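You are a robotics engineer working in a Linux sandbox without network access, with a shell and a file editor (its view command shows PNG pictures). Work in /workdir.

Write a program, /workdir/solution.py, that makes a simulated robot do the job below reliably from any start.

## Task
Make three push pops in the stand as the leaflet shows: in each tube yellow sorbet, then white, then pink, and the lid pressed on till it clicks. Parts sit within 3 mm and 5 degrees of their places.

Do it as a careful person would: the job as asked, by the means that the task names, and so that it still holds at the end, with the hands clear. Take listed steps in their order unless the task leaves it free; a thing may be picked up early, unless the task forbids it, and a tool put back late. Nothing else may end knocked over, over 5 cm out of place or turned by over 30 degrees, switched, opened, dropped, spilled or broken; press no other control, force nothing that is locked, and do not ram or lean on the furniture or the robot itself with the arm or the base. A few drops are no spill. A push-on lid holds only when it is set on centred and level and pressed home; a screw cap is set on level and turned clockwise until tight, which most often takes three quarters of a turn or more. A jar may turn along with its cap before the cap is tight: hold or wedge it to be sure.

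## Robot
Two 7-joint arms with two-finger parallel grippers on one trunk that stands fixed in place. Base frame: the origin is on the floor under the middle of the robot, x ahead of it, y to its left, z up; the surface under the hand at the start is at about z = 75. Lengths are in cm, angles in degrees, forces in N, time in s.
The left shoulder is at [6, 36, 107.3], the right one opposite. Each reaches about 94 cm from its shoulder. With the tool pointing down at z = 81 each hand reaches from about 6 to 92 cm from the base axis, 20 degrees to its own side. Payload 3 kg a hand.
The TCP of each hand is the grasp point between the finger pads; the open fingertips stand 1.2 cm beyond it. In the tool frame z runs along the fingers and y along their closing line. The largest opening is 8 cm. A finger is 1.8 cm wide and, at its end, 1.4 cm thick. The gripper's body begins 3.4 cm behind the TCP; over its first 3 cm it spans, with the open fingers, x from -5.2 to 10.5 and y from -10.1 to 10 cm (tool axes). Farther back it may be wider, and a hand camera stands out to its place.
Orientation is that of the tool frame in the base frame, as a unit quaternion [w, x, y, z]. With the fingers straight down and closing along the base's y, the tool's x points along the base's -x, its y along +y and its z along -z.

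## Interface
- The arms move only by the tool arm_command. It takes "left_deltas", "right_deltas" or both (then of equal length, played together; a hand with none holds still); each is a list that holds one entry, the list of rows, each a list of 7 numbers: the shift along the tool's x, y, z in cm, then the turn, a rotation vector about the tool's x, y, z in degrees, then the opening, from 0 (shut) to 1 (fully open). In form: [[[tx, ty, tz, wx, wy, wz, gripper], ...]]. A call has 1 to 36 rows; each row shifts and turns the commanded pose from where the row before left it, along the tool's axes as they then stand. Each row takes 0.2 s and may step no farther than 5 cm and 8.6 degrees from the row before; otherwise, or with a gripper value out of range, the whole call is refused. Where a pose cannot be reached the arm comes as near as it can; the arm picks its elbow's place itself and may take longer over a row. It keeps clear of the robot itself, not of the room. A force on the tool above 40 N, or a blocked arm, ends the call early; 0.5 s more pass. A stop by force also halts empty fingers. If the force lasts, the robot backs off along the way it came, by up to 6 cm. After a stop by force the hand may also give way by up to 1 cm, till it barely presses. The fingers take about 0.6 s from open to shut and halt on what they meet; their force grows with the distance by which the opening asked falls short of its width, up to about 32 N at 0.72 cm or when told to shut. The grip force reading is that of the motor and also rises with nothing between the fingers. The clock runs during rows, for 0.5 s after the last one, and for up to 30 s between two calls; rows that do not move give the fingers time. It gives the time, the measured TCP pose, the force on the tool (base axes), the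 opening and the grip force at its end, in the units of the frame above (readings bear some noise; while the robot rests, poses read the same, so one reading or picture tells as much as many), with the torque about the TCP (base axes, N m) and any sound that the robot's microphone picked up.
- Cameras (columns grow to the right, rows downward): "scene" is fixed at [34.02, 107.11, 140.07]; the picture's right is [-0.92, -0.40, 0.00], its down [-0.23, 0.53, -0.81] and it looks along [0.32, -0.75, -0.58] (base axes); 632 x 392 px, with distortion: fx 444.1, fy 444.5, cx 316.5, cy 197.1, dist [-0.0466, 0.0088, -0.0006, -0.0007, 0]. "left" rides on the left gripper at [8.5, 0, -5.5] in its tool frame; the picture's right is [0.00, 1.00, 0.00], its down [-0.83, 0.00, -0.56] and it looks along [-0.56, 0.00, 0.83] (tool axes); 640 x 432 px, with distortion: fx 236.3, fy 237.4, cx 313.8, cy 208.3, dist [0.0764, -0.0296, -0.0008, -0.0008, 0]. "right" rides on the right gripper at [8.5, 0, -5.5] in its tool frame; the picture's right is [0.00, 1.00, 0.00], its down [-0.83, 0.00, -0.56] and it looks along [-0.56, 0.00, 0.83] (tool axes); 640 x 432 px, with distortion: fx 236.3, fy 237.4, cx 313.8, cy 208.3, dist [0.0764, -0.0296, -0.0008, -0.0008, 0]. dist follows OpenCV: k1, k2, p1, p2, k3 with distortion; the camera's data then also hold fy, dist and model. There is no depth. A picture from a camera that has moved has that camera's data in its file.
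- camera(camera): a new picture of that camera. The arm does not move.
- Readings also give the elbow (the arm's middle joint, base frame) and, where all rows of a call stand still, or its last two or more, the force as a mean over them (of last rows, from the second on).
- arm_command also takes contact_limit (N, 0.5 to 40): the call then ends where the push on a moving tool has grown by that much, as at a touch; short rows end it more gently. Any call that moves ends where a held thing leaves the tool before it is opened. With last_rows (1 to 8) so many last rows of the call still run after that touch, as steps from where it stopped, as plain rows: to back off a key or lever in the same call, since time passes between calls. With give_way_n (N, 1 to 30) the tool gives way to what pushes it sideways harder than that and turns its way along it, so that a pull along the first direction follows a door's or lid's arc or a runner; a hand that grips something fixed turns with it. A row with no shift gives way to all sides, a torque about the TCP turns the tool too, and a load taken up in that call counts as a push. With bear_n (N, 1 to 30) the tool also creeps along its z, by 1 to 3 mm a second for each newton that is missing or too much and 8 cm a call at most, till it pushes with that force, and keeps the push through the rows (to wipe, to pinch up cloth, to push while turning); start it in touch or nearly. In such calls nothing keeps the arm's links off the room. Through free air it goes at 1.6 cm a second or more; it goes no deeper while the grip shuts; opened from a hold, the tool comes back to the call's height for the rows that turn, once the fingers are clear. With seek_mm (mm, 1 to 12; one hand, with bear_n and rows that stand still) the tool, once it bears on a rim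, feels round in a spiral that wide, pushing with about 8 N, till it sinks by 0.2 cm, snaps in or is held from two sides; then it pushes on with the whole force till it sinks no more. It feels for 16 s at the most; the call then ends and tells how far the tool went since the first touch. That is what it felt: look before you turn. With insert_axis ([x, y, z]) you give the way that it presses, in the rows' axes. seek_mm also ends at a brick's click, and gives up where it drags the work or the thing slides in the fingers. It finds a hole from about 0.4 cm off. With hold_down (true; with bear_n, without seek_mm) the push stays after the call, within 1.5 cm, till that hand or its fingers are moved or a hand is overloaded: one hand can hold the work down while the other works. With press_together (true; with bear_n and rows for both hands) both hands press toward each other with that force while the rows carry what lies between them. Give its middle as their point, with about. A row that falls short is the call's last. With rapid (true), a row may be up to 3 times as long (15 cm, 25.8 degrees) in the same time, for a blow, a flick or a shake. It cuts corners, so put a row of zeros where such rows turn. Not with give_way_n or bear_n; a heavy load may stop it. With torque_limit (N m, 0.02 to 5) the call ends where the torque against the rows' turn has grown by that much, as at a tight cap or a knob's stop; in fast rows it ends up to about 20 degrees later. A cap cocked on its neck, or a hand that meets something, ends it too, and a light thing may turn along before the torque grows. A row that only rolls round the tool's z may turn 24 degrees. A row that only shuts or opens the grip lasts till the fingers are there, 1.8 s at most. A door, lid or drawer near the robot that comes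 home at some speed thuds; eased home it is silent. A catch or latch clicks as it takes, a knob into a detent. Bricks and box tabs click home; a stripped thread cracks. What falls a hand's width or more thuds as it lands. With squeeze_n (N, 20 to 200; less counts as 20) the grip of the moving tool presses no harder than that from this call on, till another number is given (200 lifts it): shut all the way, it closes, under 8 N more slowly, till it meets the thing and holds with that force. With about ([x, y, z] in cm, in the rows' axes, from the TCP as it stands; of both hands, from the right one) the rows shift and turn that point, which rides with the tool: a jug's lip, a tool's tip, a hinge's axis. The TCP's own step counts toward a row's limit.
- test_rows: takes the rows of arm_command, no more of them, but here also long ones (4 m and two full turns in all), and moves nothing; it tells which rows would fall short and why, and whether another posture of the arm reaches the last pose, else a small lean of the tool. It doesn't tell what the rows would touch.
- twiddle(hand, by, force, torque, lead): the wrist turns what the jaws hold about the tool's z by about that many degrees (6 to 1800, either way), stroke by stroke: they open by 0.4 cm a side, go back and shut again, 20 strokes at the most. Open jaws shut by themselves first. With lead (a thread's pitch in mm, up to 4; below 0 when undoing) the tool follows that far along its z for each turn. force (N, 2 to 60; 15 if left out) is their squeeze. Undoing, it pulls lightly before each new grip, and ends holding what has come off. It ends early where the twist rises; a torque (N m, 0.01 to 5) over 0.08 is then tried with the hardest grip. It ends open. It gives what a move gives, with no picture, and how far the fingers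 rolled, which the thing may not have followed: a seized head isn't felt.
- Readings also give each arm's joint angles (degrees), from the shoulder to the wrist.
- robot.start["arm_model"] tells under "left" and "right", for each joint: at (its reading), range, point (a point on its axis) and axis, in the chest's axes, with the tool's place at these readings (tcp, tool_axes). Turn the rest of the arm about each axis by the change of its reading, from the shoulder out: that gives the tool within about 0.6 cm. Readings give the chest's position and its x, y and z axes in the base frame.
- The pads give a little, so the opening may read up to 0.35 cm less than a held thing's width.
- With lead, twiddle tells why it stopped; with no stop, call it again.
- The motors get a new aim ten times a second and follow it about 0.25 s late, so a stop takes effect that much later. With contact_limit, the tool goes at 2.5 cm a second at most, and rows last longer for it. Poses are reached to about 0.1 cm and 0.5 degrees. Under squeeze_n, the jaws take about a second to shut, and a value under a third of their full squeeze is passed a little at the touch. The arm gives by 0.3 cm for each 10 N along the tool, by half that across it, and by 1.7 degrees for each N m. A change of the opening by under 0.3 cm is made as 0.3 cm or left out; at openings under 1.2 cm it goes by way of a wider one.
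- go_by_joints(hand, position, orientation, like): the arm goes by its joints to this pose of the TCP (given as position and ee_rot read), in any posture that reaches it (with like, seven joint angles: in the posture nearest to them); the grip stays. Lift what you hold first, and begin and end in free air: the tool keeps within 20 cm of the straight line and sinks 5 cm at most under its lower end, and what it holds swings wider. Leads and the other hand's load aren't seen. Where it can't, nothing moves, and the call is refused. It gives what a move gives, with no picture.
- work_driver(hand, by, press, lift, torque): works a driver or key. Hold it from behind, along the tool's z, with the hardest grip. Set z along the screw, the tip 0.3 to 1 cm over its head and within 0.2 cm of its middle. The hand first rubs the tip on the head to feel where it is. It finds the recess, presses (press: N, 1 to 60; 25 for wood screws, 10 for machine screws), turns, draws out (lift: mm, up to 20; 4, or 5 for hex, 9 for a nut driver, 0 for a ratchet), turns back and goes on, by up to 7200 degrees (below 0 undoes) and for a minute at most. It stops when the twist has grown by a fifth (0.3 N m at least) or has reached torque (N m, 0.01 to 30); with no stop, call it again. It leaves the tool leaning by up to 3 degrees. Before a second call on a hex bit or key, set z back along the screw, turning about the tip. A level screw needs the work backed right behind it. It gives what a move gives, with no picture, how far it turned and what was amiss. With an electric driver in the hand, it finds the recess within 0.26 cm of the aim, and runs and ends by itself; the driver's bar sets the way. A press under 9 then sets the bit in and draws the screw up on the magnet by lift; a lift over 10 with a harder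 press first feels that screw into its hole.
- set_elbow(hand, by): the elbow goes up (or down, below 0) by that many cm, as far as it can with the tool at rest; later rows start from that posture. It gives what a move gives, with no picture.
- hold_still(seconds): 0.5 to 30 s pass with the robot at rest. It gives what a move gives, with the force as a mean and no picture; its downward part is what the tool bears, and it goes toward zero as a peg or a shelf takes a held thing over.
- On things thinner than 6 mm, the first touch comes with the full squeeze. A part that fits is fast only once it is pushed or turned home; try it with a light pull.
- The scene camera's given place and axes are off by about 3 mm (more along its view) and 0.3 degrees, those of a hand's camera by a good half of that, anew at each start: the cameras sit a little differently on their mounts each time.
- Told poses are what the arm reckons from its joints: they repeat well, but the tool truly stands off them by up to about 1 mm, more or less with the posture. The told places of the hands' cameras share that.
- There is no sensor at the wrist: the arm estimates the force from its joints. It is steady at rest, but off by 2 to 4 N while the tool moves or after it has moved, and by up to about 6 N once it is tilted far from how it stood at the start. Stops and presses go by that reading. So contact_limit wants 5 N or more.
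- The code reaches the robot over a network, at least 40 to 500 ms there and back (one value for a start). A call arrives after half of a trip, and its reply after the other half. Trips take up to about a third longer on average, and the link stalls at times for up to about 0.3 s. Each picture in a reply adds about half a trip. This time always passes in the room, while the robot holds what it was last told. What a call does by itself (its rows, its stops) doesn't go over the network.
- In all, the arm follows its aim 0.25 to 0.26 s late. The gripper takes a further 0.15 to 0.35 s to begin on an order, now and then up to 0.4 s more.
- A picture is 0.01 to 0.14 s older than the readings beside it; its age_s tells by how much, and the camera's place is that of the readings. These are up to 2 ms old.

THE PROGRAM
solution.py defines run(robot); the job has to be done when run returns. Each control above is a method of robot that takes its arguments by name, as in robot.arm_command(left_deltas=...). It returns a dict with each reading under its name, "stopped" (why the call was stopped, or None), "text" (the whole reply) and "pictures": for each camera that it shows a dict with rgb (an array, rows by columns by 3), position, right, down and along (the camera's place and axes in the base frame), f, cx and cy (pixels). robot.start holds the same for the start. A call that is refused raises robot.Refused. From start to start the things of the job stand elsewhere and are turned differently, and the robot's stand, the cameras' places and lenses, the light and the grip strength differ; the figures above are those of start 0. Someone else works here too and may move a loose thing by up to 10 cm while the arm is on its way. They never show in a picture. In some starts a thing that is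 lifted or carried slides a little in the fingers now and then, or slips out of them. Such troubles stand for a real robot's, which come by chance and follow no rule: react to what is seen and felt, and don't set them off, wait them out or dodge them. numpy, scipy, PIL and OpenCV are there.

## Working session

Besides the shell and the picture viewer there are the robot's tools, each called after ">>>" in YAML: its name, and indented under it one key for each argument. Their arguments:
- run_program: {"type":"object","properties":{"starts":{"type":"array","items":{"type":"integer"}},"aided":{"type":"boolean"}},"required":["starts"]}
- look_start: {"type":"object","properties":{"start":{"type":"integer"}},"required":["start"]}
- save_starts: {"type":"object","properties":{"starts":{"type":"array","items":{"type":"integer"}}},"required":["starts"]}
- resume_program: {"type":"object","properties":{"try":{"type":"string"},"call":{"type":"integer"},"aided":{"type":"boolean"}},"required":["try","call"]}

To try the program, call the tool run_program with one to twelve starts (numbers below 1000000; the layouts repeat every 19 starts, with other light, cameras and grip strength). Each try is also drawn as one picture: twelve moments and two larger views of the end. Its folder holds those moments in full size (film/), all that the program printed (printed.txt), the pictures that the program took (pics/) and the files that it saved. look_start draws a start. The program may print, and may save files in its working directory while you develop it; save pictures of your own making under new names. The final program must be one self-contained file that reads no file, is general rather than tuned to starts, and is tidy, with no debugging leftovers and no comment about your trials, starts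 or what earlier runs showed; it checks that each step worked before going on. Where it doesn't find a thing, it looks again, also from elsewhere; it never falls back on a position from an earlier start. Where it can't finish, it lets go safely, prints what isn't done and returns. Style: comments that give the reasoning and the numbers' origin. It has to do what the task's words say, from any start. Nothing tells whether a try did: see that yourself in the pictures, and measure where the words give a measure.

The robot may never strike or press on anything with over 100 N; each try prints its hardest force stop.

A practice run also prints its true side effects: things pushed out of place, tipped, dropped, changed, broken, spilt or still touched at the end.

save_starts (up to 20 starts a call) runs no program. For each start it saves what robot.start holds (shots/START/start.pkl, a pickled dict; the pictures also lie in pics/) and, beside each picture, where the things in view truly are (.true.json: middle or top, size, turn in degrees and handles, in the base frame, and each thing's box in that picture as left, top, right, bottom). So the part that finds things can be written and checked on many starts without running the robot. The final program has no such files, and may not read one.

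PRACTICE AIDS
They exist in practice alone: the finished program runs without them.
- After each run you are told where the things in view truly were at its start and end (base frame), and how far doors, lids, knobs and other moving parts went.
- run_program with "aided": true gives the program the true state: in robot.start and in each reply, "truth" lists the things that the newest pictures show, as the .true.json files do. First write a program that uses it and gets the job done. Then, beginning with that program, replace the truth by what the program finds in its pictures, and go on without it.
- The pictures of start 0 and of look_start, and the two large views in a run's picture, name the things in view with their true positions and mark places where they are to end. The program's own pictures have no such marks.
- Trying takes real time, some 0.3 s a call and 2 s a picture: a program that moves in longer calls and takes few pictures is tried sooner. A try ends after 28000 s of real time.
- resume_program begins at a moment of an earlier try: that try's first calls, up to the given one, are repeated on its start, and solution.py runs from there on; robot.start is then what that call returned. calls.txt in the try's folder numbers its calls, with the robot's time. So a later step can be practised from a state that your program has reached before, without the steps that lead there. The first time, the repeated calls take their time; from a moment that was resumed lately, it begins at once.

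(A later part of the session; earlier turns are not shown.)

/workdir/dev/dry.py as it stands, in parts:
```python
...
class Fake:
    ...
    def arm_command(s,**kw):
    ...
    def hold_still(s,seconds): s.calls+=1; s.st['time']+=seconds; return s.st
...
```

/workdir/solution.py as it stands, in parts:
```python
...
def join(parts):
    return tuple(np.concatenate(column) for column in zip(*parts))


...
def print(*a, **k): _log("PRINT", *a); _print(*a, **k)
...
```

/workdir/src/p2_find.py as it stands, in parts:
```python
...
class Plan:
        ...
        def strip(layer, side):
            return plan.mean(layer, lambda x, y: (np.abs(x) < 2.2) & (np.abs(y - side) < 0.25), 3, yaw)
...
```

```bash
cd /workdir; sed -n 1,200p src/p3_move.py; cat dev/resume.py; cat dev/debug.py
```

```text
# ---------------------------------------------------------------------------------------------
# Moving an arm
# ---------------------------------------------------------------------------------------------
class Mishap(Exception):
    """A step did not work, or cannot be done as things stand."""


@dataclass(eq=False)
class Pose:
    position: np.ndarray
    yaw: float
    lean: float = 0.0
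    roll: float = 0.0

    @property
    def angles(self):
        return np.array([self.yaw, self.lean, self.roll])

    @cached_property
    def axes(self):
        return attitude(*self.angles)

    def moved(self, shift):
        return replace(self, position=self.position + shift)

    def at(self, z):
        return replace(self, position=at_height(self.position, z))

    def above(self, z):
        return self.at(max(z, self.position[2]))

    def likeness(self, other):
        """1 for the same pose, falling to a third at 4 cm or 12 degrees from it."""
        swing = wrap(self.angles - other.angles) / 12
        return np.exp(-swing @ swing - (np.linalg.norm(self.position - other.position) / 4) ** 2)


def between(poses, step, rate):
    """The poses along a way, after its first, at most step cm and rate degrees apart."""
    way = []
    for a, b in zip(poses, poses[1:]):
        shift, swing = b.position - a.position, b.angles - a.angles
        count = int(np.ceil(max(np.linalg.norm(shift) / step, np.linalg.norm(swing) / rate) - 1e-3))
        shares = np.linspace(0, 1, count + 1)[1:]
        way += [Pose(a.position + share * shift, *(a.angles + share * swing)) for share in shares]
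    return way


class Arm:
    """One arm: its readings, the pose it was last told, and what it holds."""

    MOST_ROWS, LINK_RADIUS = 36, 7.0
    # From the arm's model: the last joint lies 20.7 cm behind the TCP and 8.8 cm beside the wrist
    # joint, which can be 24 to 71.5 cm from the shoulder. The forearm points 12 degrees under the
    # line from elbow to wrist, and the hand bends up against it by 33 degrees at most.
    FLANGE, WRIST_OFFSET, WRIST_REACH = 20.7, 8.8, (24.0, 71.5)
    UPPER_ARM, FOREARM, FOREARM_KINK, MOST_BEND = 32.7, 39.3, 12.1, 33.0

    def __init__(self, robot, side):
        self.robot, self.side, self.reading = robot, side, robot.start
        model = robot.start["arm_model"][side]
        self.shoulder = robot.start["chest position"] + np.dot(model["point"][0], robot.start["chest axes"])
        sense = -np.sign(np.dot(model["axis"][-1], model["tool_axes"][2]))
        self.twists = np.sort(sense * np.array(model["range"][-1]))
        self.rest = self.read("joint angles")
        self.mount = np.zeros(6)      # correction of the camera's told place
        self.opening = MAX_OPENING
        self.grasp = self.load = None  # the part in the fingers, in the tool frame: as taken and as last seen
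        self.take_bearings()

    def read(self, name):
        return self.reading[f"{self.side}_{name}"]

    def measured(self):
        w, x, y, z = self.read("ee_rot")
        return np.array(self.read("position")), Rotation.from_quat([x, y, z, w]).as_matrix()

    def take_bearings(self):
        """Rows count from the commanded pose, which after a stop is where the tool got to."""
        self.aim = position, axes = self.measured()
        yaw, pitch, roll = Rotation.from_matrix(axes * [-1, 1, -1]).as_euler("ZYX", degrees=True)
        self.pose = self.unwound(Pose(position, yaw, -pitch, roll))

    def azimuth(self, position):
        return bearing(position - self.shoulder)

    def unwound(self, pose):
        """The same pose with its yaw counted so that the last joint need not pass its stops."""
        middle = self.azimuth(pose.position) + self.twists.mean()
        return replace(pose, yaw=middle + wrap(pose.yaw - middle))

    def wrist(self, pose):
        along = pose.axes[:, 2]
        flange = pose.position - self.FLANGE * along
        toward = self.shoulder - flange
        return flange + self.WRIST_OFFSET * unit(toward - (toward @ along) * along)

    def slack(self, pose):
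        """How far a pose is inside the arm's limits: in cm of stretch, with 3 cm of folding,
        4 degrees of the wrist's bend or 10 of its twist counting as much as 1."""
        offset = self.wrist(pose) - self.shoulder
        stretch, out = np.linalg.norm(offset), unit(offset * [1, 1, 0])
        at_wrist = (stretch ** 2 + self.FOREARM ** 2 - self.UPPER_ARM ** 2) / (2 * stretch * self.FOREARM)
        to_wrist = np.degrees(np.arcsin(offset[2] / stretch) - np.arccos(min(at_wrist, 1.0)))
        bend = wrap(bearing([pose.axes[:, 2] @ out, pose.axes[2, 2]]) - to_wrist + self.FOREARM_KINK)
        twist = pose.yaw - self.azimuth(pose.position)
        return min((stretch - self.WRIST_REACH[0]) / 3, self.WRIST_REACH[1] - stretch,
                   (self.MOST_BEND - bend) / 4 - 1,
                   (twist - self.twists[0]) / 10 - 1, (self.twists[1] - twist) / 10 - 1)

    def rows(self, way):
        position, axes = self.aim
        rows = []
        for pose in way:
            rotation = Rotation.from_matrix(axes.T @ pose.axes).as_rotvec(degrees=True)
            shift = (pose.position - position) @ axes
            rows.append(np.r_[shift, rotation, self.opening / MAX_OPENING].tolist())
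            position, axes = pose.position, pose.axes
        return {f"{self.side}_deltas": [rows]}

    def can(self, poses):
        """Ask the robot whether the arm can pass these poses."""
        way = between([self.pose, *poses], 30, 30)
        if not 0 < len(way) <= self.MOST_ROWS:
            return not way
        try:
            return f"{self.side} hand would fall short" not in self.robot.test_rows(**self.rows(way))
        except self.robot.Refused:
            return False

    def play(self, way, **options):
        """Run one row for each pose. Returns why the arm stopped short, or None."""
        for first in range(0, len(way), self.MOST_ROWS):
            piece = way[first:first + self.MOST_ROWS]
            self.reading = self.robot.arm_command(**self.rows(piece), **options)
            self.pose, self.aim = piece[-1], (piece[-1].position, piece[-1].axes)
            stop = self.reading["stopped"] or ("out of reach" in self.reading["text"] and "out of reach")
            if stop:
                self.take_bearings()
                return stop
        return None

    def go(self, *poses, step=3.5):
        """Move through free air."""
        way = between([self.pose, *poses], step, 7.0)
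        stop = self.play(way)
        for _ in range(3):
            # A call also ends when the load has merely slid, or has just been let go of. Then carry on.
            if stop and "held thing" in stop and (self.load is None or self.holds(self.load.kind)):
                now = self.pose
                gaps = [np.linalg.norm([*p.position - now.position, *p.angles - now.angles]) for p in way]
                stop = self.play(between([self.pose, *way[np.argmin(gaps):]], step, 7.0))
        if way and not stop and np.linalg.norm(self.measured()[0] - way[-1].position) > 1.0:
            self.take_bearings()
            stop = "it fell short"
        if stop:
            raise Mishap(f"the {self.side} arm stopped: {stop}")

    def feel(self, pose, limit, step=0.5):
        """Move till the push on the tool has grown by limit. True if the pose was reached.
        The limit counts from the start of a call, so all rows have to fit into one."""
        step = max(step, np.linalg.norm(pose.position - self.pose.position) / self.MOST_ROWS)
        return not self.play(between([self.pose, pose], step, 3.0), contact_limit=limit)

    def set_opening(self, opening):
        """A single still row lasts till the fingers are there and lets them close without overshoot."""
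        if opening != self.opening:
            self.opening = opening
            self.play([self.pose])

    def close_to(self, width):
        """The jaws travel by whole millimetres. If that leaves them wider than asked, they are sent
        on by their least step of 0.3 cm, which crushes soft food. So ask for a little more than
        the nearest width that they can reach."""
        now = self.read("gripper_width")
        self.set_opening(width and now - round(now - width, 1) + 0.03)

    def holds(self, kind):
        """Whether the jaws press, and stand as wide as such a part, less what their pads give.
        Empty jaws at rest read up to 0.3 N."""
        return self.read("grip_force") > 0.4 and abs(self.read("gripper_width") - 2 * kind.radius) < 0.4

    def elbow_out(self):
        return abs(self.read("joint angles")[2]) > 40

    def straighten(self):
        """Go back to the elbow-up posture of the start, at the present pose."""
        with suppress(self.robot.Refused):
            self.reading = self.robot.go_by_joints(hand=self.side, position=self.read("position"),
                                                   orientation=self.read("ee_rot"), like=self.rest)
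        self.take_bearings()

    def look(self):
        """A picture with the tool at rest. What the tool has missed its aim by is made good from here."""
        self.reading = self.robot.hold_still(seconds=0.5)
        self.take_bearings()
        picture = self.robot.camera(camera=self.side)["pictures"][self.side]
        return View(picture, *self.measured(), self.read("gripper_width"), self.mount)

    def carried(self, pose):
"""resume.py RUN LOOK 'code': solution.py = debug build + a run() that restores the Job's state as at that look; prints the call number"""
import sys,pickle,os,re,numpy as np
run,i,code=sys.argv[1],int(sys.argv[2]),sys.argv[3]
os.system('/workdir/build.sh debug'); d=pickle.load(open(f'/workdir/runs/{run}/views.pkl','rb'))[i]; n=int(run.split('start')[1])%19
st=pickle.load(open(f'/workdir/shots/{n}/start.pkl','rb')); L=pickle.load(open('/workdir/dev/leaf.pkl','rb'))[n]
keep={k:st[k] for k in('arm_model','chest position','chest axes')}
def plain(x): return {k:plain(v) for k,v in x.items()} if isinstance(x,dict) else np.asarray(x).tolist()
open('/workdir/solution.py','a').write(f'''

def run(robot):
    robot.start.update({plain(keep)})
    job = Job(robot); K = {{k.name: k for k in KINDS}}; room = job.room; arm = job.left
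    arm.rest, job.right.rest = {plain(st['left_joint angles'])}, {plain(st['right_joint angles'])}
    arm.mount = np.array({plain(d['mount'])}); arm.opening = {round(d['opening'],1)}
    room.stand = Stand(np.array({plain(d['stand'][0])}), {d['stand'][1]}); room.leaflet = Leaflet(np.array({plain(L[0])}), {L[1]})
    room.pops = [[K[n] for n in p] for p in {d['pops']}]
    plan = Plan([58, 36], 60, TABLE, .5); room.bare = plan, np.zeros(plan.points.shape[:2])
    {code}
''')
C=[l.split() for l in open(f'/workdir/runs/{run}/calls.txt')]; k=[j for j,c in enumerate(C) if c[-1]=='camera'][i]; print(C[k-2:k+1])


# ------------------------------- development only -------------------------------
import pickle as _pk, sys as _sys, time as _time
np.set_printoptions(precision=2, suppress=True, linewidth=200)
_LOG = open("log.txt", "w"); _VIEWS = []; _ST = {}
_print = print
def _log(*a): _print("%6.1f" % _ST.get("t", 0), *a, file=_LOG, flush=True)
def print(*a, **k): _log("PRINT", *a); _print(*a, **k)
def _who(n=3):
    f = _sys._getframe(2); out = []
    while f and len(out) < n:
        if not f.f_code.co_name.startswith(("_", "<")): out.append(f.f_code.co_name)
        f = f.f_back
    return "<".join(out)
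_KEY = {"tube": "pop tube", "yellow sorbet": "passion", "white sorbet": "coconut", "pink sorbet": "raspberry", "lid": "lid"}
def _truth_err(part):
    T = [t for t in _ST.get("truth") or [] if _KEY[part.kind.name] in t["name"]]
    if not T: return ""
    c = part.origin + part.axis * (part.kind.profile[0][0] + part.kind.height) / 2
    t = min(T, key=lambda t: np.linalg.norm(t["centre"] - c))
    return "err %s tilt %s" % (c - t["centre"], t["tilt"])
_look0 = Arm.look
def _look(self):
    self.reading = self.robot.hold_still(seconds=0.5); _off = self.measured()[0] - self.pose.position; self.take_bearings()
    r = self.robot.camera(camera=self.side); _ST["truth"] = r.get("truth")
    v = View(r["pictures"][self.side], *self.measured(), self.read("gripper_width"), self.mount)
    room = _ST["job"].room
    _VIEWS.append(dict(pic={k: x for k, x in v.picture.items() if k != "rgb"}, tcp=v.tcp, axes=v.tool_axes, opening=self.read("gripper_width"), mount=self.mount.copy(),
                       who=_who(), truth=r.get("truth"), side=self.side, t=_ST.get("t"), pops=[[k.name for k in p] for p in room.pops],
                       stand=room.stand and (room.stand.centre, room.stand.yaw), load=self.load and (self.load.kind.name, self.load.origin, self.load.axis), grasp=self.load and (self.grasp.origin, self.grasp.axis), force=self.read('grip_force')))
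    _pk.dump(_VIEWS, open("views.pkl", "wb"))
    _log("LOOK", len(_VIEWS) - 1, _who(), v.tcp, "yaw %.0f lean %.0f" % (self.pose.yaw, self.pose.lean), "off", _off, "j", *np.round(self.read("joint angles")).astype(int)); _ST["view"] = v
    return v
Arm.look = _look
_play0 = Arm.play
def _play(self, way, **o):
    r = _play0(self, way, **o); _ST["t"] = self.reading["time"]
    if r or o or len(way) == 1 or self.reading.get("heard"):
        _log("  play", _who(), len(way), self.read("position"), "F", self.read("ft_force"), "w", self.read("gripper_width"), self.read("grip_force"), (r or "")[:60], self.reading.get("heard") or "")
    return r
Arm.play = _play
_can0 = Arm.can
def _can(self, poses):
    r = _can0(self, poses)
    if not r:
        way = between([self.pose, *poses], 30, 30)
        t = self.robot.test_rows(**self.rows(way))["text"] if len(way) <= 36 else "too long"
        _log("  cannot", _who(4), poses[-1].position, poses[-1].angles, len(way), t[t.find("short"):][:170], self.read("joint angles"))
    return r
Arm.can = _can
_mh0 = measure_held
def measure_held(view, load, w):
    r = _mh0(view, load, w); _log("   held", r.kind.name, r.origin, "ax %.1f" % bearing([-r.axis[2], -r.axis[0]]), "d", r.origin - load.origin, "s %.2f" % r.support, _truth_err(r.moved(view.tcp, view.tool_axes))); return r
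_ms0 = measure_stand
def measure_stand(view, stand, *a):
    r = _ms0(view, stand, *a); T = [t for t in _ST.get("truth") or [] if "stand" in t["name"]]
    _log("   stand", r.centre[:2], "%.1f s %.2f" % (r.yaw, r.support), T and ("err", (r.centre - T[0]["centre"])[:2])); return r
_mo0 = measure_hole
def measure_hole(view, centre):
    r = _mo0(view, centre); T = [t for t in _ST.get("truth") or [] if "stand" in t["name"]]
    _log("   hole", r, r is not None and ("d", (r - centre)[:2], T and min(((r - T[0]["centre"] - k * HOLE_PITCH * heading(T[0]["yaw"]))[:2] for k in (-1, 0, 1)), key=np.linalg.norm))); return r
_se0 = measure_seated
def measure_seated(view, kind, hole):
    r = _se0(view, kind, hole); _log("   seated", kind.name, r and round(r, 2), _truth_err(Part(kind, at_height(hole, kind.seat), UP))); return r
_str0 = Arm.straighten
def _str(self):
    j = self.read("joint angles"); _str0(self); _ST["t"] = self.reading["time"]; _log("  straighten", j, "->", self.read("joint angles"), self.read("position"), self.reading["stopped"])
Arm.straighten = _str
_sight0 = Job.sight
def _sight(self, arm, part):
    o = part.origin.copy(); _sight0(self, arm, part); _log("   sight", part.kind.name, part.origin, "d", part.origin - o, "s %.2f" % part.support, _truth_err(part))
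Job.sight = _sight
_survey0 = Job.survey
def _survey(self):
    _survey0(self); _log("SURVEY", self.room.stand, self.room.leaflet, "mount", self.left.mount)
    for p in self.room.loose: _log("    ", p.kind.name, p.origin, "s %.2f" % p.support)
    _pk.dump(self.room.bare[1], open("bare%d.pkl" % self.surveys, "wb"))
Job.survey = _survey
_add0 = Job.add
def _add(self, kind, index):
    _log("=== ADD", kind.name, index); return _add0(self, kind, index)
Job.add = _add
_init0 = Job.__init__
def _init(self, robot):
    _init0(self, robot); _ST["job"] = self
Job.__init__ = _init
_run0 = run
def run(robot):
    try: _run0(robot)
    except Exception:
        import traceback; print(traceback.format_exc()[-900:])
    print("cpu %.0f pics %d" % (_time.process_time(), len(_VIEWS)))
```

```bash
cd /workdir; ls runs | tail -30; grep -n "284.5" -B8 -A8 runs/036_start109/log.txt | cut -c1-260; sed -n 165,182p runs/036_start109/calls.txt | cut -c1-250
```

```text
027_start80
027_start81
028_start68
029_start71
030_start71
031_start71
032_start71
033_start71
034_start71
035_start70
036_start100
036_start101
036_start102
036_start103
036_start104
036_start105
036_start106
036_start107
036_start108
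036_start109
037_start110
037_start111
037_start112
037_start113
037_start114
037_start115
037_start116
037_start117
037_start118
038_start109
117- 272.0   play set_opening<take<fetch 1 [60.28, 29.66, 98.23] F [1.2, 0.1, -1.2] w 5.48 0.0  
118- 274.9 LOOK 33 sight<take<fetch [47.44  4.86 84.34] yaw -30 lean 0 off [-0.18  0.03 -0.04] j 38 18 -1 134 0 28 6
119- 274.9    sight yellow sorbet [47.67  4.93 75.38] d [0.05 0.1  0.15] s 0.93 
120- 277.3   play go<take<fetch 1 [47.66, 4.92, 84.31] F [2.9, 0.5, 0.3] w 5.48 0.0  
121- 279.8   play feel<take<fetch 9 [47.66, 4.93, 79.99] F [-0.2, 0.7, -0.3] w 5.48 0.1  
122- 279.8 LOOK 34 sight<take<fetch [47.65  4.94 80.  ] yaw -30 lean -0 off [-0.02  0.01 -0.03] j 39 24 -2 133 3 23 4
123- 279.8    sight yellow sorbet [47.7   4.93 75.39] d [0.03 0.   0.01] s 0.93 
124- 283.1   play feel<take<fetch 5 [47.74, 4.92, 77.52] F [1.8, 1.5, -0.6] w 5.48 0.0  
125: 284.5   play set_opening<close_to<close_on 1 [47.74, 4.93, 77.53] F [1.7, 1.5, -0.5] w 3.64 22.7 stopped in row 1 (left hand): the held thing left the tool;  
126- 285.6   play set_opening<close_on<take 1 [47.74, 4.92, 77.53] F [1.7, 1.4, -0.5] w 5.6 0.2  
127- 286.9   play set_opening<close_to<close_on 1 [47.74, 4.92, 77.53] F [1.7, 1.4, -0.4] w 3.94 1.2  
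128- 288.6 LOOK 35 sight_load<take<fetch [47.72  4.96 84.54] yaw -30 lean 0 off [ 0.02  0.03 -0.  ] j 40 18 -3 134 2 29 5
129- 288.6    held yellow sorbet [0.04 0.03 2.14] ax -0.1 d [-0.    0.03 -0.  ] s 0.96 
130- 293.6 LOOK 36 sight_load<sight_stand<come_over [45.58 29.02 95.88] yaw -65 lean -0 off [-0.01 -0.16  0.04] j 23 -15 -13 153 -5 42 -51
131- 293.6    held yellow sorbet [0.06 0.02 2.13] ax -0.1 d [ 0.01  0.02 -0.  ] s 0.93 
132- 293.6    stand [52.37 32.31] 24.7 s 0.78 []
133- 297.2 LOOK 37 sight_load<sight_stand<come_to_mouth [45.52 29.24 93.08] yaw -65 lean -0 off [-0.05  0.13  0.15] j 23 -11 -14 155 -5 36 -52
165 272.0 s arm_command
166 272.3 s test_rows
167 274.9 s arm_command
168 276.1 s hold_still
169 276.3 s camera
170 277.3 s arm_command
171 279.8 s arm_command
172 281.0 s hold_still
173 281.2 s camera
174 283.1 s arm_command
175 284.5 s arm_command
176 285.6 s arm_command
177 286.9 s arm_command
178 288.6 s arm_command
179 289.8 s hold_still
180 290.0 s camera
181 290.5 s test_rows
182 293.6 s arm_command
```

```bash
cd /workdir; cat > dev/h_close.py <<'E'
import sys
MODE = sys.argv[1]
open('/workdir/solution.py','w').write('''
import numpy as np
def run(robot):
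    R = [robot.start]
    def show(tag, r):
        R.append(r); print(tag, "t", r["time"], "w", r["left_gripper_width"], "F", r["left_grip_force"], (r["stopped"] or "")[:300])
    def cmd(tag, rows, **o): show(tag, robot.arm_command(left_deltas=[rows], **o))
    def still(s=0.5): show("  still", robot.hold_still(seconds=s))
    def row(w, dz=0.0): return [0, 0, dz, 0, 0, 0, w / 8]
    def aim(width):
        now = R[-1]["left_gripper_width"]; return now - round(now - width, 1) + 0.03
    show("start", robot.start)
'''+''.join('    '+l+'\n' for l in MODE.split(';;')))
E
python3 dev/h_close.py 'cmd("tiny", [row(aim(3.99), 0.01)]);;still();;still();;still();;cmd("open",[row(5.6)]);;cmd("tiny", [row(aim(3.99), -0.01)]);;still();;still()'; cat solution.py
```

```text
import numpy as np
def run(robot):
    R = [robot.start]
    def show(tag, r):
        R.append(r); print(tag, "t", r["time"], "w", r["left_gripper_width"], "F", r["left_grip_force"], (r["stopped"] or "")[:300])
    def cmd(tag, rows, **o): show(tag, robot.arm_command(left_deltas=[rows], **o))
    def still(s=0.5): show("  still", robot.hold_still(seconds=s))
    def row(w, dz=0.0): return [0, 0, dz, 0, 0, 0, w / 8]
    def aim(width):
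        now = R[-1]["left_gripper_width"]; return now - round(now - width, 1) + 0.03
    show("start", robot.start)
    cmd("tiny", [row(aim(3.99), 0.01)])
    still()
    still()
    still()
    cmd("open",[row(5.6)])
    cmd("tiny", [row(aim(3.99), -0.01)])
    still()
    still()
```

>>> resume_program:
  try: "036_start109"
  call: 174

```text
start 109: the program ran to its end; ended at 293 s after 8 calls; force stops 0; side effects: none; picture: runs/039_start109/film.png
truly, at the start (base frame, cm): push pop stand middle [52.4, 32.3, 78.9], turned 25.0 degrees; push pop tube middle [55.5, 68.5, 78.0], turned -86.0 degrees; passion fruit sorbet round middle [47.6, 4.9, 76.5], turned -82.0 degrees; coconut sorbet round middle [54.6, 5.9, 76.5], turned -82.0 degrees; raspberry sorbet round middle [61.5, 6.9, 76.5], turned -82.0 degrees; push pop tube middle [56.0, 61.3, 78.0], turned -86.0 degrees; passion fruit sorbet round middle [48.6, -2.0, 76.5], turned -82.0 degrees; coconut sorbet round middle [55.5, -1.0, 76.5], turned -82.0 degrees; raspberry sorbet round middle [62.5, 0.0, 76.5], turned -82.0 degrees; push pop tube middle [56.4, 54.1, 78.0], turned -86.0 degrees; passion fruit sorbet round middle [49.6, -8.9, 76.5], turned -82.0 degrees; coconut sorbet round middle [56.5, -8.0, 76.5], turned -82.0 degrees; raspberry sorbet round middle [63.5, -7.0, 76.5], turned -82.0 degrees; push pop lid middle [70.2, 45.6, 75.7], turned -91.0 degrees; push pop lid middle [75.7, 34.9, 75.7], turned -132.0 degrees; push pop lid middle [75.2, 24.3, 75.7], turned 120.0 degrees
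truly, at the end (base frame, cm): push pop stand middle [52.4, 32.3, 78.9], turned 25.0 degrees; push pop tube middle [59.1, 35.5, 83.1], turned -160.0 degrees; passion fruit sorbet round middle [47.6, 4.9, 76.5], turned -82.0 degrees; coconut sorbet round middle [54.6, 5.9, 76.5], turned -82.0 degrees; raspberry sorbet round middle [61.5, 6.9, 76.5], turned -82.0 degrees; push pop tube middle [52.3, 32.3, 83.1], turned -173.0 degrees; passion fruit sorbet round middle [48.6, -2.0, 76.5], turned -82.0 degrees; coconut sorbet round middle [55.5, -1.0, 76.5], turned -82.0 degrees; raspberry sorbet round middle [62.5, 0.0, 76.5], turned -82.0 degrees; push pop tube middle [45.6, 29.1, 83.1], turned -160.0 degrees; passion fruit sorbet round middle [49.6, -8.9, 76.5], turned -82.0 degrees; coconut sorbet round middle [56.5, -8.0, 76.5], turned -82.0 degrees; raspberry sorbet round middle [63.5, -7.0, 76.5], turned -82.0 degrees; push pop lid middle [70.2, 45.6, 75.7], turned -91.0 degrees; push pop lid middle [75.7, 34.9, 75.7], turned -132.0 degrees; push pop lid middle [75.2, 24.3, 75.7], turned 120.0 degrees
start t 283.1 w 5.48 F 0.1 
tiny t 284.5 w 3.64 F 22.6 stopped in row 1 (left hand): the held thing left the tool; the commanded pose is now the measured one
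  still t 285.7 w 4.0 F 0.1 
  still t 286.9 w 4.0 F 0.1 
  still t 288.1 w 4.0 F 0.1 
open t 289.2 w 5.6 F 0.0 
tiny t 290.5 w 4.0 F 0.0 
  still t 291.7 w 4.0 F 0.0 
  still t 292.9 w 4.0 F 0.0
```

```bash
cd /workdir; python3 dev/h_close.py 'cmd("wide", [row(aim(4.19))]);;still();;cmd("open",[row(5.6)]);;cmd("wide", [row(aim(4.09))]);;still();;cmd("open",[row(5.6)]);;cmd("norm", [row(aim(3.99))]);;still();;still()'
```

```text
(no output)
```

>>> resume_program:
  try: "036_start109"
  call: 174

```text
start 109: the program ran to its end; ended at 295 s after 9 calls; force stops 0; side effects: pops passion1 is still touched; picture: runs/040_start109/film.png
truly, at the start (base frame, cm): push pop stand middle [52.4, 32.3, 78.9], turned 25.0 degrees; push pop tube middle [55.5, 68.5, 78.0], turned -86.0 degrees; passion fruit sorbet round middle [47.6, 4.9, 76.5], turned -82.0 degrees; coconut sorbet round middle [54.6, 5.9, 76.5], turned -82.0 degrees; raspberry sorbet round middle [61.5, 6.9, 76.5], turned -82.0 degrees; push pop tube middle [56.0, 61.3, 78.0], turned -86.0 degrees; passion fruit sorbet round middle [48.6, -2.0, 76.5], turned -82.0 degrees; coconut sorbet round middle [55.5, -1.0, 76.5], turned -82.0 degrees; raspberry sorbet round middle [62.5, 0.0, 76.5], turned -82.0 degrees; push pop tube middle [56.4, 54.1, 78.0], turned -86.0 degrees; passion fruit sorbet round middle [49.6, -8.9, 76.5], turned -82.0 degrees; coconut sorbet round middle [56.5, -8.0, 76.5], turned -82.0 degrees; raspberry sorbet round middle [63.5, -7.0, 76.5], turned -82.0 degrees; push pop lid middle [70.2, 45.6, 75.7], turned -91.0 degrees; push pop lid middle [75.7, 34.9, 75.7], turned -132.0 degrees; push pop lid middle [75.2, 24.3, 75.7], turned 120.0 degrees
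truly, at the end (base frame, cm): push pop stand middle [52.4, 32.3, 78.9], turned 25.0 degrees; push pop tube middle [59.1, 35.5, 83.1], turned -160.0 degrees; passion fruit sorbet round middle [47.6, 4.9, 76.5], turned -82.0 degrees; coconut sorbet round middle [54.6, 5.9, 76.5], turned -82.0 degrees; raspberry sorbet round middle [61.5, 6.9, 76.5], turned -82.0 degrees; push pop tube middle [52.3, 32.3, 83.1], turned -173.0 degrees; passion fruit sorbet round middle [48.6, -2.0, 76.5], turned -82.0 degrees; coconut sorbet round middle [55.5, -1.0, 76.5], turned -82.0 degrees; raspberry sorbet round middle [62.5, 0.0, 76.5], turned -82.0 degrees; push pop tube middle [45.6, 29.1, 83.1], turned -160.0 degrees; passion fruit sorbet round middle [49.6, -8.9, 76.5], turned -82.0 degrees; coconut sorbet round middle [56.5, -8.0, 76.5], turned -82.0 degrees; raspberry sorbet round middle [63.5, -7.0, 76.5], turned -82.0 degrees; push pop lid middle [70.2, 45.6, 75.7], turned -91.0 degrees; push pop lid middle [75.7, 34.9, 75.7], turned -132.0 degrees; push pop lid middle [75.2, 24.3, 75.7], turned 120.0 degrees
start t 283.1 w 5.48 F 0.1 
wide t 284.4 w 4.18 F 0.1 
  still t 285.6 w 4.18 F 0.1 
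open t 286.9 w 5.6 F 0.1 
wide t 288.2 w 4.12 F 1.0 
  still t 289.4 w 4.12 F 1.2 
open t 290.7 w 5.62 F 0.2 
norm t 292.0 w 4.08 F 2.0 
  still t 293.2 w 4.08 F 1.6 
  still t 294.4 w 4.08 F 2.0
```

```bash
cd /workdir; python3 dev/h_close.py 'cmd("wide", [row(aim(4.19))]);;cmd("open",[row(5.48)]);;cmd("norm", [row(4.01)]);;still();;cmd("open",[row(5.48)])'
```

```text
(no output)
```

>>> resume_program:
  try: "036_start109"
  call: 174

```text
start 109: the program ran to its end; ended at 290 s after 5 calls; force stops 0; side effects: none; picture: runs/041_start109/film.png
truly, at the start (base frame, cm): push pop stand middle [52.4, 32.3, 78.9], turned 25.0 degrees; push pop tube middle [55.5, 68.5, 78.0], turned -86.0 degrees; passion fruit sorbet round middle [47.6, 4.9, 76.5], turned -82.0 degrees; coconut sorbet round middle [54.6, 5.9, 76.5], turned -82.0 degrees; raspberry sorbet round middle [61.5, 6.9, 76.5], turned -82.0 degrees; push pop tube middle [56.0, 61.3, 78.0], turned -86.0 degrees; passion fruit sorbet round middle [48.6, -2.0, 76.5], turned -82.0 degrees; coconut sorbet round middle [55.5, -1.0, 76.5], turned -82.0 degrees; raspberry sorbet round middle [62.5, 0.0, 76.5], turned -82.0 degrees; push pop tube middle [56.4, 54.1, 78.0], turned -86.0 degrees; passion fruit sorbet round middle [49.6, -8.9, 76.5], turned -82.0 degrees; coconut sorbet round middle [56.5, -8.0, 76.5], turned -82.0 degrees; raspberry sorbet round middle [63.5, -7.0, 76.5], turned -82.0 degrees; push pop lid middle [70.2, 45.6, 75.7], turned -91.0 degrees; push pop lid middle [75.7, 34.9, 75.7], turned -132.0 degrees; push pop lid middle [75.2, 24.3, 75.7], turned 120.0 degrees
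truly, at the end (base frame, cm): push pop stand middle [52.4, 32.3, 78.9], turned 25.0 degrees; push pop tube middle [59.1, 35.5, 83.1], turned -160.0 degrees; passion fruit sorbet round middle [47.6, 4.9, 76.5], turned -82.0 degrees; coconut sorbet round middle [54.6, 5.9, 76.5], turned -82.0 degrees; raspberry sorbet round middle [61.5, 6.9, 76.5], turned -82.0 degrees; push pop tube middle [52.3, 32.3, 83.1], turned -173.0 degrees; passion fruit sorbet round middle [48.6, -2.0, 76.5], turned -82.0 degrees; coconut sorbet round middle [55.5, -1.0, 76.5], turned -82.0 degrees; raspberry sorbet round middle [62.5, 0.0, 76.5], turned -82.0 degrees; push pop tube middle [45.6, 29.1, 83.1], turned -160.0 degrees; passion fruit sorbet round middle [49.6, -8.9, 76.5], turned -82.0 degrees; coconut sorbet round middle [56.5, -8.0, 76.5], turned -82.0 degrees; raspberry sorbet round middle [63.5, -7.0, 76.5], turned -82.0 degrees; push pop lid middle [70.2, 45.6, 75.7], turned -91.0 degrees; push pop lid middle [75.7, 34.9, 75.7], turned -132.0 degrees; push pop lid middle [75.2, 24.3, 75.7], turned 120.0 degrees
start t 283.1 w 5.48 F 0.1 
wide t 284.4 w 4.2 F 0.1 
open t 285.7 w 5.48 F 0.1 
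norm t 287.2 w 3.64 F 22.2 stopped in row 1 (left hand): the held thing left the tool; the commanded pose is now the measured one
  still t 288.4 w 4.0 F 0.0 
open t 289.7 w 5.52 F 0.1
```

```bash
cd /workdir/dev; cat > m10.py <<'E'
import glob,re,collections,numpy as np
R=[]
for f in sorted(glob.glob('/workdir/runs/02[57]_*/log.txt')+glob.glob('/workdir/runs/03[67]_*/log.txt')+glob.glob('/workdir/runs/04[2-9]*/log.txt')+glob.glob('/workdir/runs/05*/log.txt')):
    kind=None; cur=None; prev=None
    for l in open(f):
        if '=== ADD' in l: kind=l.split()[3]
        if kind not in('yellow','white','pink'): continue
        m=re.search(r'^\s*([\d.]+)\s+play (\S+) .* w ([\d.]+) ([\d.]+) ?(.*)',l)
        if m:
            t,who,w,F,st=float(m[1]),m[2],float(m[3]),float(m[4]),m[5]
            if 'close_to' in who:
                second='close_on<take' in prev[2]
                aim=3.89 if second else 3.99
                cur=dict(f=f.split('/')[-2],t=t,now=prev[1],w=w,F=F,stop='held' in st,second=second,kind=kind,end=None,Fend=None,ask=prev[1]-round(prev[1]-aim,1)+.03); R.append(cur)
            elif 'put_round' in who and cur: cur['Fend']=F
            prev=(t,w,who)
        if 'PRINT' in l and cur and cur['end'] is None: cur['end']=l.split(':')[-1].strip()
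        if 'seated' in l and cur and cur['end'] is None: cur['end']='ok'
if __name__=='__main__':
    print(len(R))
    for r in R:
        if r['end'] not in('ok',None) and 'slip' in r['end'] or r['F']>5: print({k:(round(v,2) if isinstance(v,float) else v) for k,v in r.items()})
    F=np.array([r['F'] for r in R if r['end']=='ok' and r['Fend'] is not None]); E=np.array([r['Fend'] for r in R if r['end']=='ok' and r['Fend'] is not None])
    for a,b in((1,1.4),(1.4,1.8),(1.8,2.2),(2.2,2.8),(2.8,3.5),(3.5,7)):
        s=(F>a)&(F<=b); print(a,b,s.sum(),'Fend',np.percentile(E[s],[0,10,50,90]).round(1) if s.any() else '')
    for a in np.arange(3.97,4.08,.01):
        s=[r for r in R if not r['second'] and abs(r['ask']-a)<.005]
        if s: print('%.2f'%a,len(s),'bad',sum(r['F']>5 for r in s),'F',np.percentile([r['F'] for r in s],[0,10,50,90]).round(1),'w-ask',np.percentile([r['w']-a for r in s],[10,50,90,100]).round(2))
E
python3 m10.py
```

```text
366
{'f': '025_start51', 't': 328.5, 'now': 5.55, 'w': 4.1, 'F': 5.2, 'stop': False, 'second': False, 'kind': 'white', 'end': 'the white sorbet sits badly in the fingers', 'Fend': 5.7, 'ask': 3.98}
{'f': '025_start52', 't': 476.0, 'now': 5.58, 'w': 3.67, 'F': 15.8, 'stop': True, 'second': False, 'kind': 'pink', 'end': None, 'Fend': None, 'ask': 4.01}
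{'f': '025_start53', 't': 347.2, 'now': 5.55, 'w': 3.74, 'F': 19.4, 'stop': True, 'second': False, 'kind': 'yellow', 'end': None, 'Fend': None, 'ask': 3.98}
{'f': '025_start53', 't': 478.5, 'now': 5.62, 'w': 3.7, 'F': 16.6, 'stop': True, 'second': False, 'kind': 'pink', 'end': None, 'Fend': None, 'ask': 4.05}
{'f': '025_start56', 't': 451.7, 'now': 5.55, 'w': 4.14, 'F': 8.2, 'stop': False, 'second': False, 'kind': 'white', 'end': 'ok', 'Fend': 7.9, 'ask': 3.98}
{'f': '025_start56', 't': 521.4, 'now': 5.55, 'w': 4.14, 'F': 9.0, 'stop': False, 'second': False, 'kind': 'white', 'end': 'ok', 'Fend': 8.1, 'ask': 3.98}
{'f': '025_start58', 't': 438.1, 'now': 5.58, 'w': 4.1, 'F': 5.1, 'stop': False, 'second': False, 'kind': 'white', 'end': 'ok', 'Fend': 5.3, 'ask': 4.01}
{'f': '027_start67', 't': 356.2, 'now': 5.56, 'w': 4.14, 'F': 5.8, 'stop': False, 'second': False, 'kind': 'white', 'end': 'ok', 'Fend': 4.9, 'ask': 3.99}
{'f': '027_start68', 't': 649.8, 'now': 5.56, 'w': 4.16, 'F': 6.1, 'stop': False, 'second': False, 'kind': 'white', 'end': 'ok', 'Fend': 5.8, 'ask': 3.99}
{'f': '027_start68', 't': 680.5, 'now': 5.56, 'w': 4.13, 'F': 5.4, 'stop': False, 'second': False, 'kind': 'white', 'end': 'ok', 'Fend': 4.8, 'ask': 3.99}
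{'f': '027_start70', 't': 302.3, 'now': 5.52, 'w': 3.96, 'F': 6.0, 'stop': False, 'second': False, 'kind': 'yellow', 'end': 'ok', 'Fend': 5.9, 'ask': 4.05}
{'f': '027_start70', 't': 415.8, 'now': 5.56, 'w': 4.12, 'F': 6.7, 'stop': False, 'second': False, 'kind': 'white', 'end': 'ok', 'Fend': 6.9, 'ask': 3.99}
{'f': '027_start70', 't': 491.0, 'now': 5.6, 'w': 4.12, 'F': 16.5, 'stop': False, 'second': False, 'kind': 'white', 'end': 'ok', 'Fend': 8.7, 'ask': 4.03}
{'f': '027_start70', 't': 568.7, 'now': 5.56, 'w': 3.92, 'F': 5.8, 'stop': True, 'second': False, 'kind': 'pink', 'end': 'ok', 'Fend': 5.7, 'ask': 3.99}
{'f': '027_start79', 't': 395.8, 'now': 5.58, 'w': 4.15, 'F': 6.8, 'stop': False, 'second': False, 'kind': 'white', 'end': 'ok', 'Fend': 6.6, 'ask': 4.01}
{'f': '027_start79', 't': 428.4, 'now': 5.65, 'w': 4.14, 'F': 7.8, 'stop': False, 'second': False, 'kind': 'white', 'end': 'ok', 'Fend': 8.6, 'ask': 3.98}
{'f': '036_start100', 't': 530.5, 'now': 5.65, 'w': 4.1, 'F': 5.3, 'stop': False, 'second': False, 'kind': 'white', 'end': 'ok', 'Fend': 5.4, 'ask': 3.98}
{'f': '036_start101', 't': 421.1, 'now': 5.58, 'w': 4.15, 'F': 9.7, 'stop': False, 'second': False, 'kind': 'white', 'end': 'ok', 'Fend': 8.1, 'ask': 4.01}
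{'f': '036_start101', 't': 488.9, 'now': 5.58, 'w': 4.15, 'F': 5.9, 'stop': False, 'second': False, 'kind': 'white', 'end': 'ok', 'Fend': 5.5, 'ask': 4.01}
{'f': '036_start103', 't': 409.9, 'now': 5.56, 'w': 4.14, 'F': 7.4, 'stop': False, 'second': False, 'kind': 'white', 'end': 'ok', 'Fend': 6.9, 'ask': 3.99}
{'f': '036_start103', 't': 445.1, 'now': 5.64, 'w': 4.15, 'F': 5.2, 'stop': False, 'second': False, 'kind': 'white', 'end': 'ok', 'Fend': 4.1, 'ask': 4.07}
{'f': '036_start103', 't': 479.8, 'now': 5.62, 'w': 4.15, 'F': 5.4, 'stop': False, 'second': False, 'kind': 'white', 'end': 'ok', 'Fend': 6.0, 'ask': 4.05}
{'f': '036_start105', 't': 446.9, 'now': 5.55, 'w': 4.14, 'F': 6.8, 'stop': False, 'second': False, 'kind': 'white', 'end': 'ok', 'Fend': 6.8, 'ask': 3.98}
{'f': '036_start106', 't': 345.8, 'now': 5.62, 'w': 4.13, 'F': 7.3, 'stop': False, 'second': False, 'kind': 'white', 'end': 'ok', 'Fend': 7.1, 'ask': 4.05}
{'f': '036_start106', 't': 401.1, 'now': 5.66, 'w': 4.13, 'F': 6.1, 'stop': False, 'second': False, 'kind': 'white', 'end': 'ok', 'Fend': 5.9, 'ask': 3.99}
{'f': '036_start108', 't': 467.1, 'now': 5.62, 'w': 4.17, 'F': 5.1, 'stop': False, 'second': False, 'kind': 'white', 'end': 'ok', 'Fend': 4.7, 'ask': 4.05}
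{'f': '036_start108', 't': 500.2, 'now': 5.58, 'w': 4.13, 'F': 6.9, 'stop': False, 'second': False, 'kind': 'white', 'end': 'ok', 'Fend': 6.4, 'ask': 4.01}
{'f': '036_start109', 't': 284.5, 'now': 5.48, 'w': 3.64, 'F': 22.7, 'stop': True, 'second': False, 'kind': 'yellow', 'end': None, 'Fend': None, 'ask': 4.01}
{'f': '037_start113', 't': 427.2, 'now': 5.55, 'w': 4.14, 'F': 5.1, 'stop': False, 'second': False, 'kind': 'white', 'end': 'ok', 'Fend': 5.2, 'ask': 3.98}
{'f': '037_start113', 't': 465.6, 'now': 5.55, 'w': 4.14, 'F': 5.7, 'stop': False, 'second': False, 'kind': 'white', 'end': 'ok', 'Fend': 5.2, 'ask': 3.98}
{'f': '037_start115', 't': 382.2, 'now': 5.58, 'w': 4.16, 'F': 5.8, 'stop': False, 'second': False, 'kind': 'white', 'end': 'ok', 'Fend': 5.9, 'ask': 4.01}
{'f': '037_start117', 't': 366.8, 'now': 5.57, 'w': 4.16, 'F': 6.8, 'stop': False, 'second': False, 'kind': 'white', 'end': 'ok', 'Fend': 6.7, 'ask': 4.0}
1 1.4 30 Fend [1.  1.1 1.4 1.8]
1.4 1.8 41 Fend [1.1 1.3 1.7 2.3]
1.8 2.2 44 Fend [1.1 1.5 2.2 2.6]
2.2 2.8 79 Fend [1.3 2.  2.5 3. ]
2.8 3.5 58 Fend [1.8 2.4 2.9 3.7]
3.5 7 85 Fend [2.2 3.3 4.2 5.9]
3.98 34 bad 9 F [2.  2.1 3.2 7.5] w-ask [0.02 0.05 0.16 0.16]
3.99 31 bad 7 F [1.7 2.3 3.1 6.1] w-ask [0.04 0.07 0.14 0.17]
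4.00 20 bad 1 F [1.3 2.2 3.  4.9] w-ask [0.04 0.06 0.13 0.16]
4.01 44 bad 8 F [1.6 1.9 2.8 6.5] w-ask [0.02 0.05 0.13 0.15]
4.02 44 bad 0 F [1.5 1.7 2.6 4.1] w-ask [0.01 0.05 0.09 0.12]
4.03 24 bad 1 F [1.2 1.5 2.4 4.4] w-ask [0.02 0.05 0.09 0.11]
4.04 23 bad 0 F [0.6 1.1 2.1 2.9] w-ask [0.02 0.03 0.06 0.08]
4.05 57 bad 5 F [0.5 1.3 2.5 4.9] w-ask [0.02 0.05 0.09 0.13]
4.06 21 bad 0 F [0.9 1.1 2.1 4.1] w-ask [0.01 0.03 0.09 0.12]
4.07 56 bad 1 F [0.8 1.3 2.  3.8] w-ask [0.01 0.03 0.09 0.12]
```

```bash
cd /workdir/dev; python3 - <<'E'
from m10 import R
import numpy as np
for r in R:
    if r['end'] not in('ok',None): print(r['f'],r['kind'],r['t'],r['F'],r['end'][:60])
for k in('yellow','white','pink'):
    s=[r for r in R if r['kind']==k and not r['second'] and r['F']<12]
    a=np.array([r['ask']-.03 for r in s]);F=np.array([r['F'] for r in s])
    print(k,len(s),'F',np.percentile(F,[0,10,50,90,100]).round(1),'slope',np.polyfit(a-4,F,1).round(1))
E
```

```text
025_start51 white 328.5 5.2 the white sorbet sits badly in the fingers
025_start56 yellow 277.9 1.9 the held thing left the tool; the commanded pose is now the 
027_start78 white 337.3 4.0 the white sorbet sits badly in the fingers
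027_start80 white 489.7 3.2 the held thing left the tool; the commanded pose is now the 
036_start101 pink 595.1 2.4 the stand is not where it was
036_start105 white 355.8 5.0 the held thing left the tool; the commanded pose is now the 
036_start107 yellow 382.4 1.8 the held thing left the tool; the commanded pose is now the 
036_start107 yellow 452.0 2.0 the held thing left the tool; the commanded pose is now the 
036_start107 pink 664.1 1.7 the held thing left the tool; the commanded pose is now the 
037_start116 white 356.1 3.5 the white sorbet sits badly in the fingers
yellow 118 F [0.6 1.7 2.5 3.3 6. ] slope [-15.9   2.4]
white 116 F [2.4 2.8 4.1 6.1 9.7] slope [-29.7   4.5]
pink 115 F [0.5 1.2 1.8 2.9 5.8] slope [-14.6   1.9]
```

```bash
cd /workdir; python3 dev/h_close.py 'for k in range(8):;;    cmd("move", [row(aim(3.99), 0.1 * (-1) ** k)]);;    still();;    cmd("open",[row(5.48)])'
```

```text
(no output)
```

>>> resume_program:
  try: "036_start109"
  call: 174

```text
start 109: the program ran to its end; ended at 314 s after 24 calls; force stops 0; side effects: none; picture: runs/042_start109/film.png
truly, at the start (base frame, cm): push pop stand middle [52.4, 32.3, 78.9], turned 25.0 degrees; push pop tube middle [55.5, 68.5, 78.0], turned -86.0 degrees; passion fruit sorbet round middle [47.6, 4.9, 76.5], turned -82.0 degrees; coconut sorbet round middle [54.6, 5.9, 76.5], turned -82.0 degrees; raspberry sorbet round middle [61.5, 6.9, 76.5], turned -82.0 degrees; push pop tube middle [56.0, 61.3, 78.0], turned -86.0 degrees; passion fruit sorbet round middle [48.6, -2.0, 76.5], turned -82.0 degrees; coconut sorbet round middle [55.5, -1.0, 76.5], turned -82.0 degrees; raspberry sorbet round middle [62.5, 0.0, 76.5], turned -82.0 degrees; push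 pop tube middle [56.4, 54.1, 78.0], turned -86.0 degrees; passion fruit sorbet round middle [49.6, -8.9, 76.5], turned -82.0 degrees; coconut sorbet round middle [56.5, -8.0, 76.5], turned -82.0 degrees; raspberry sorbet round middle [63.5, -7.0, 76.5], turned -82.0 degrees; push pop lid middle [70.2, 45.6, 75.7], turned -91.0 degrees; push pop lid middle [75.7, 34.9, 75.7], turned -132.0 degrees; push pop lid middle [75.2, 24.3, 75.7], turned 120.0 degrees
truly, at the end (base frame, cm): push pop stand middle [52.4, 32.3, 78.9], turned 25.0 degrees; push pop tube middle [59.1, 35.5, 83.1], turned -160.0 degrees; passion fruit sorbet round middle [47.6, 4.9, 76.5], turned -83.0 degrees; coconut sorbet round middle [54.6, 5.9, 76.5], turned -82.0 degrees; raspberry sorbet round middle [61.5, 6.9, 76.5], turned -82.0 degrees; push pop tube middle [52.3, 32.3, 83.1], turned -173.0 degrees; passion fruit sorbet round middle [48.6, -2.0, 76.5], turned -82.0 degrees; coconut sorbet round middle [55.5, -1.0, 76.5], turned -82.0 degrees; raspberry sorbet round middle [62.5, 0.0, 76.5], turned -82.0 degrees; push pop tube middle [45.6, 29.1, 83.1], turned -160.0 degrees; passion fruit sorbet round middle [49.6, -8.9, 76.5], turned -82.0 degrees; coconut sorbet round middle [56.5, -8.0, 76.5], turned -82.0 degrees; raspberry sorbet round middle [63.5, -7.0, 76.5], turned -82.0 degrees; push pop lid middle [70.2, 45.6, 75.7], turned -91.0 degrees; push pop lid middle [75.7, 34.9, 75.7], turned -132.0 degrees; push pop lid middle [75.2, 24.3, 75.7], turned 120.0 degrees
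start t 283.1 w 5.48 F 0.1 
move t 284.5 w 3.64 F 22.7 stopped in row 1 (left hand): the held thing left the tool; the commanded pose is now the measured one
  still t 285.7 w 4.0 F 0.1 
open t 286.8 w 5.52 F 0.1 
move t 288.2 w 4.0 F 0.1 
  still t 289.4 w 4.0 F 0.1 
open t 290.7 w 5.52 F 0.1 
move t 292.1 w 4.0 F 0.1 
  still t 293.3 w 4.0 F 0.1 
open t 294.6 w 5.52 F 0.1 
move t 296.0 w 4.0 F 0.1 
  still t 297.2 w 4.0 F 0.1 
open t 298.5 w 5.52 F 0.0 
move t 299.9 w 4.0 F 0.0 
  still t 301.1 w 4.0 F 0.1 
open t 302.4 w 5.52 F 0.1 
move t 303.8 w 4.0 F 0.1 
  still t 305.0 w 4.0 F 0.0 
open t 306.3 w 5.52 F 0.1 
move t 307.7 w 4.0 F 0.1 
  still t 308.9 w 4.0 F 0.0 
open t 310.2 w 5.52 F 0.0 
move t 311.6 w 4.0 F 0.0 
  still t 312.8 w 4.0 F 0.0 
open t 314.1 w 5.52 F 0.0
```

```bash
cd /workdir; python3 dev/h_close.py 'for k in range(6):;;    cmd("up", [row(R[-1]["left_gripper_width"] if not k else 5.48, -0.4)]);;    cmd("move", [row(aim(3.99), 0.4)]);;    still();;    cmd("open",[row(5.48)])'
```

```text
(no output)
```

>>> resume_program:
  try: "036_start109"
  call: 174

```text
start 109: the program ran to its end; ended at 312 s after 24 calls; force stops 0; side effects: none; picture: runs/043_start109/film.png
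truly, at the start (base frame, cm): push pop stand middle [52.4, 32.3, 78.9], turned 25.0 degrees; push pop tube middle [55.5, 68.5, 78.0], turned -86.0 degrees; passion fruit sorbet round middle [47.6, 4.9, 76.5], turned -82.0 degrees; coconut sorbet round middle [54.6, 5.9, 76.5], turned -82.0 degrees; raspberry sorbet round middle [61.5, 6.9, 76.5], turned -82.0 degrees; push pop tube middle [56.0, 61.3, 78.0], turned -86.0 degrees; passion fruit sorbet round middle [48.6, -2.0, 76.5], turned -82.0 degrees; coconut sorbet round middle [55.5, -1.0, 76.5], turned -82.0 degrees; raspberry sorbet round middle [62.5, 0.0, 76.5], turned -82.0 degrees; push pop tube middle [56.4, 54.1, 78.0], turned -86.0 degrees; passion fruit sorbet round middle [49.6, -8.9, 76.5], turned -82.0 degrees; coconut sorbet round middle [56.5, -8.0, 76.5], turned -82.0 degrees; raspberry sorbet round middle [63.5, -7.0, 76.5], turned -82.0 degrees; push pop lid middle [70.2, 45.6, 75.7], turned -91.0 degrees; push pop lid middle [75.7, 34.9, 75.7], turned -132.0 degrees; push pop lid middle [75.2, 24.3, 75.7], turned 120.0 degrees
truly, at the end (base frame, cm): push pop stand middle [52.4, 32.3, 78.9], turned 25.0 degrees; push pop tube middle [59.1, 35.5, 83.1], turned -160.0 degrees; passion fruit sorbet round middle [47.6, 5.0, 76.5], turned -83.0 degrees; coconut sorbet round middle [54.6, 5.9, 76.5], turned -82.0 degrees; raspberry sorbet round middle [61.5, 6.9, 76.5], turned -82.0 degrees; push pop tube middle [52.3, 32.3, 83.1], turned -173.0 degrees; passion fruit sorbet round middle [48.6, -2.0, 76.5], turned -82.0 degrees; coconut sorbet round middle [55.5, -1.0, 76.5], turned -82.0 degrees; raspberry sorbet round middle [62.5, 0.0, 76.5], turned -82.0 degrees; push pop tube middle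 [45.6, 29.1, 83.1], turned -160.0 degrees; passion fruit sorbet round middle [49.6, -8.9, 76.5], turned -82.0 degrees; coconut sorbet round middle [56.5, -8.0, 76.5], turned -82.0 degrees; raspberry sorbet round middle [63.5, -7.0, 76.5], turned -82.0 degrees; push pop lid middle [70.2, 45.6, 75.7], turned -91.0 degrees; push pop lid middle [75.7, 34.9, 75.7], turned -132.0 degrees; push pop lid middle [75.2, 24.3, 75.7], turned 120.0 degrees
start t 283.1 w 5.48 F 0.1 
up t 284.0 w 5.48 F 0.1 
move t 285.5 w 3.64 F 22.4 stopped in row 1 (left hand): the held thing left the tool; the commanded pose is now the measured one
  still t 286.7 w 4.0 F 0.1 
open t 287.8 w 5.5 F 0.1 
up t 288.7 w 5.5 F 0.1 
move t 290.1 w 4.0 F 0.0 
  still t 291.3 w 4.0 F 0.0 
open t 292.6 w 5.5 F 0.0 
up t 293.5 w 5.5 F 0.0 
move t 294.9 w 4.0 F 0.1 
  still t 296.1 w 4.0 F 0.1 
open t 297.4 w 5.5 F 0.1 
up t 298.3 w 5.5 F 0.1 
move t 299.7 w 4.0 F 0.1 
  still t 300.9 w 4.0 F 0.0 
open t 302.1 w 5.5 F 0.0 
up t 303.0 w 5.5 F 0.1 
move t 304.4 w 4.0 F 0.1 
  still t 305.6 w 4.0 F 0.1 
open t 306.9 w 5.5 F 0.0 
up t 307.8 w 5.5 F 0.0 
move t 309.2 w 4.0 F 0.1 
  still t 310.4 w 4.0 F 0.1 
open t 311.7 w 5.5 F 0.1
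```

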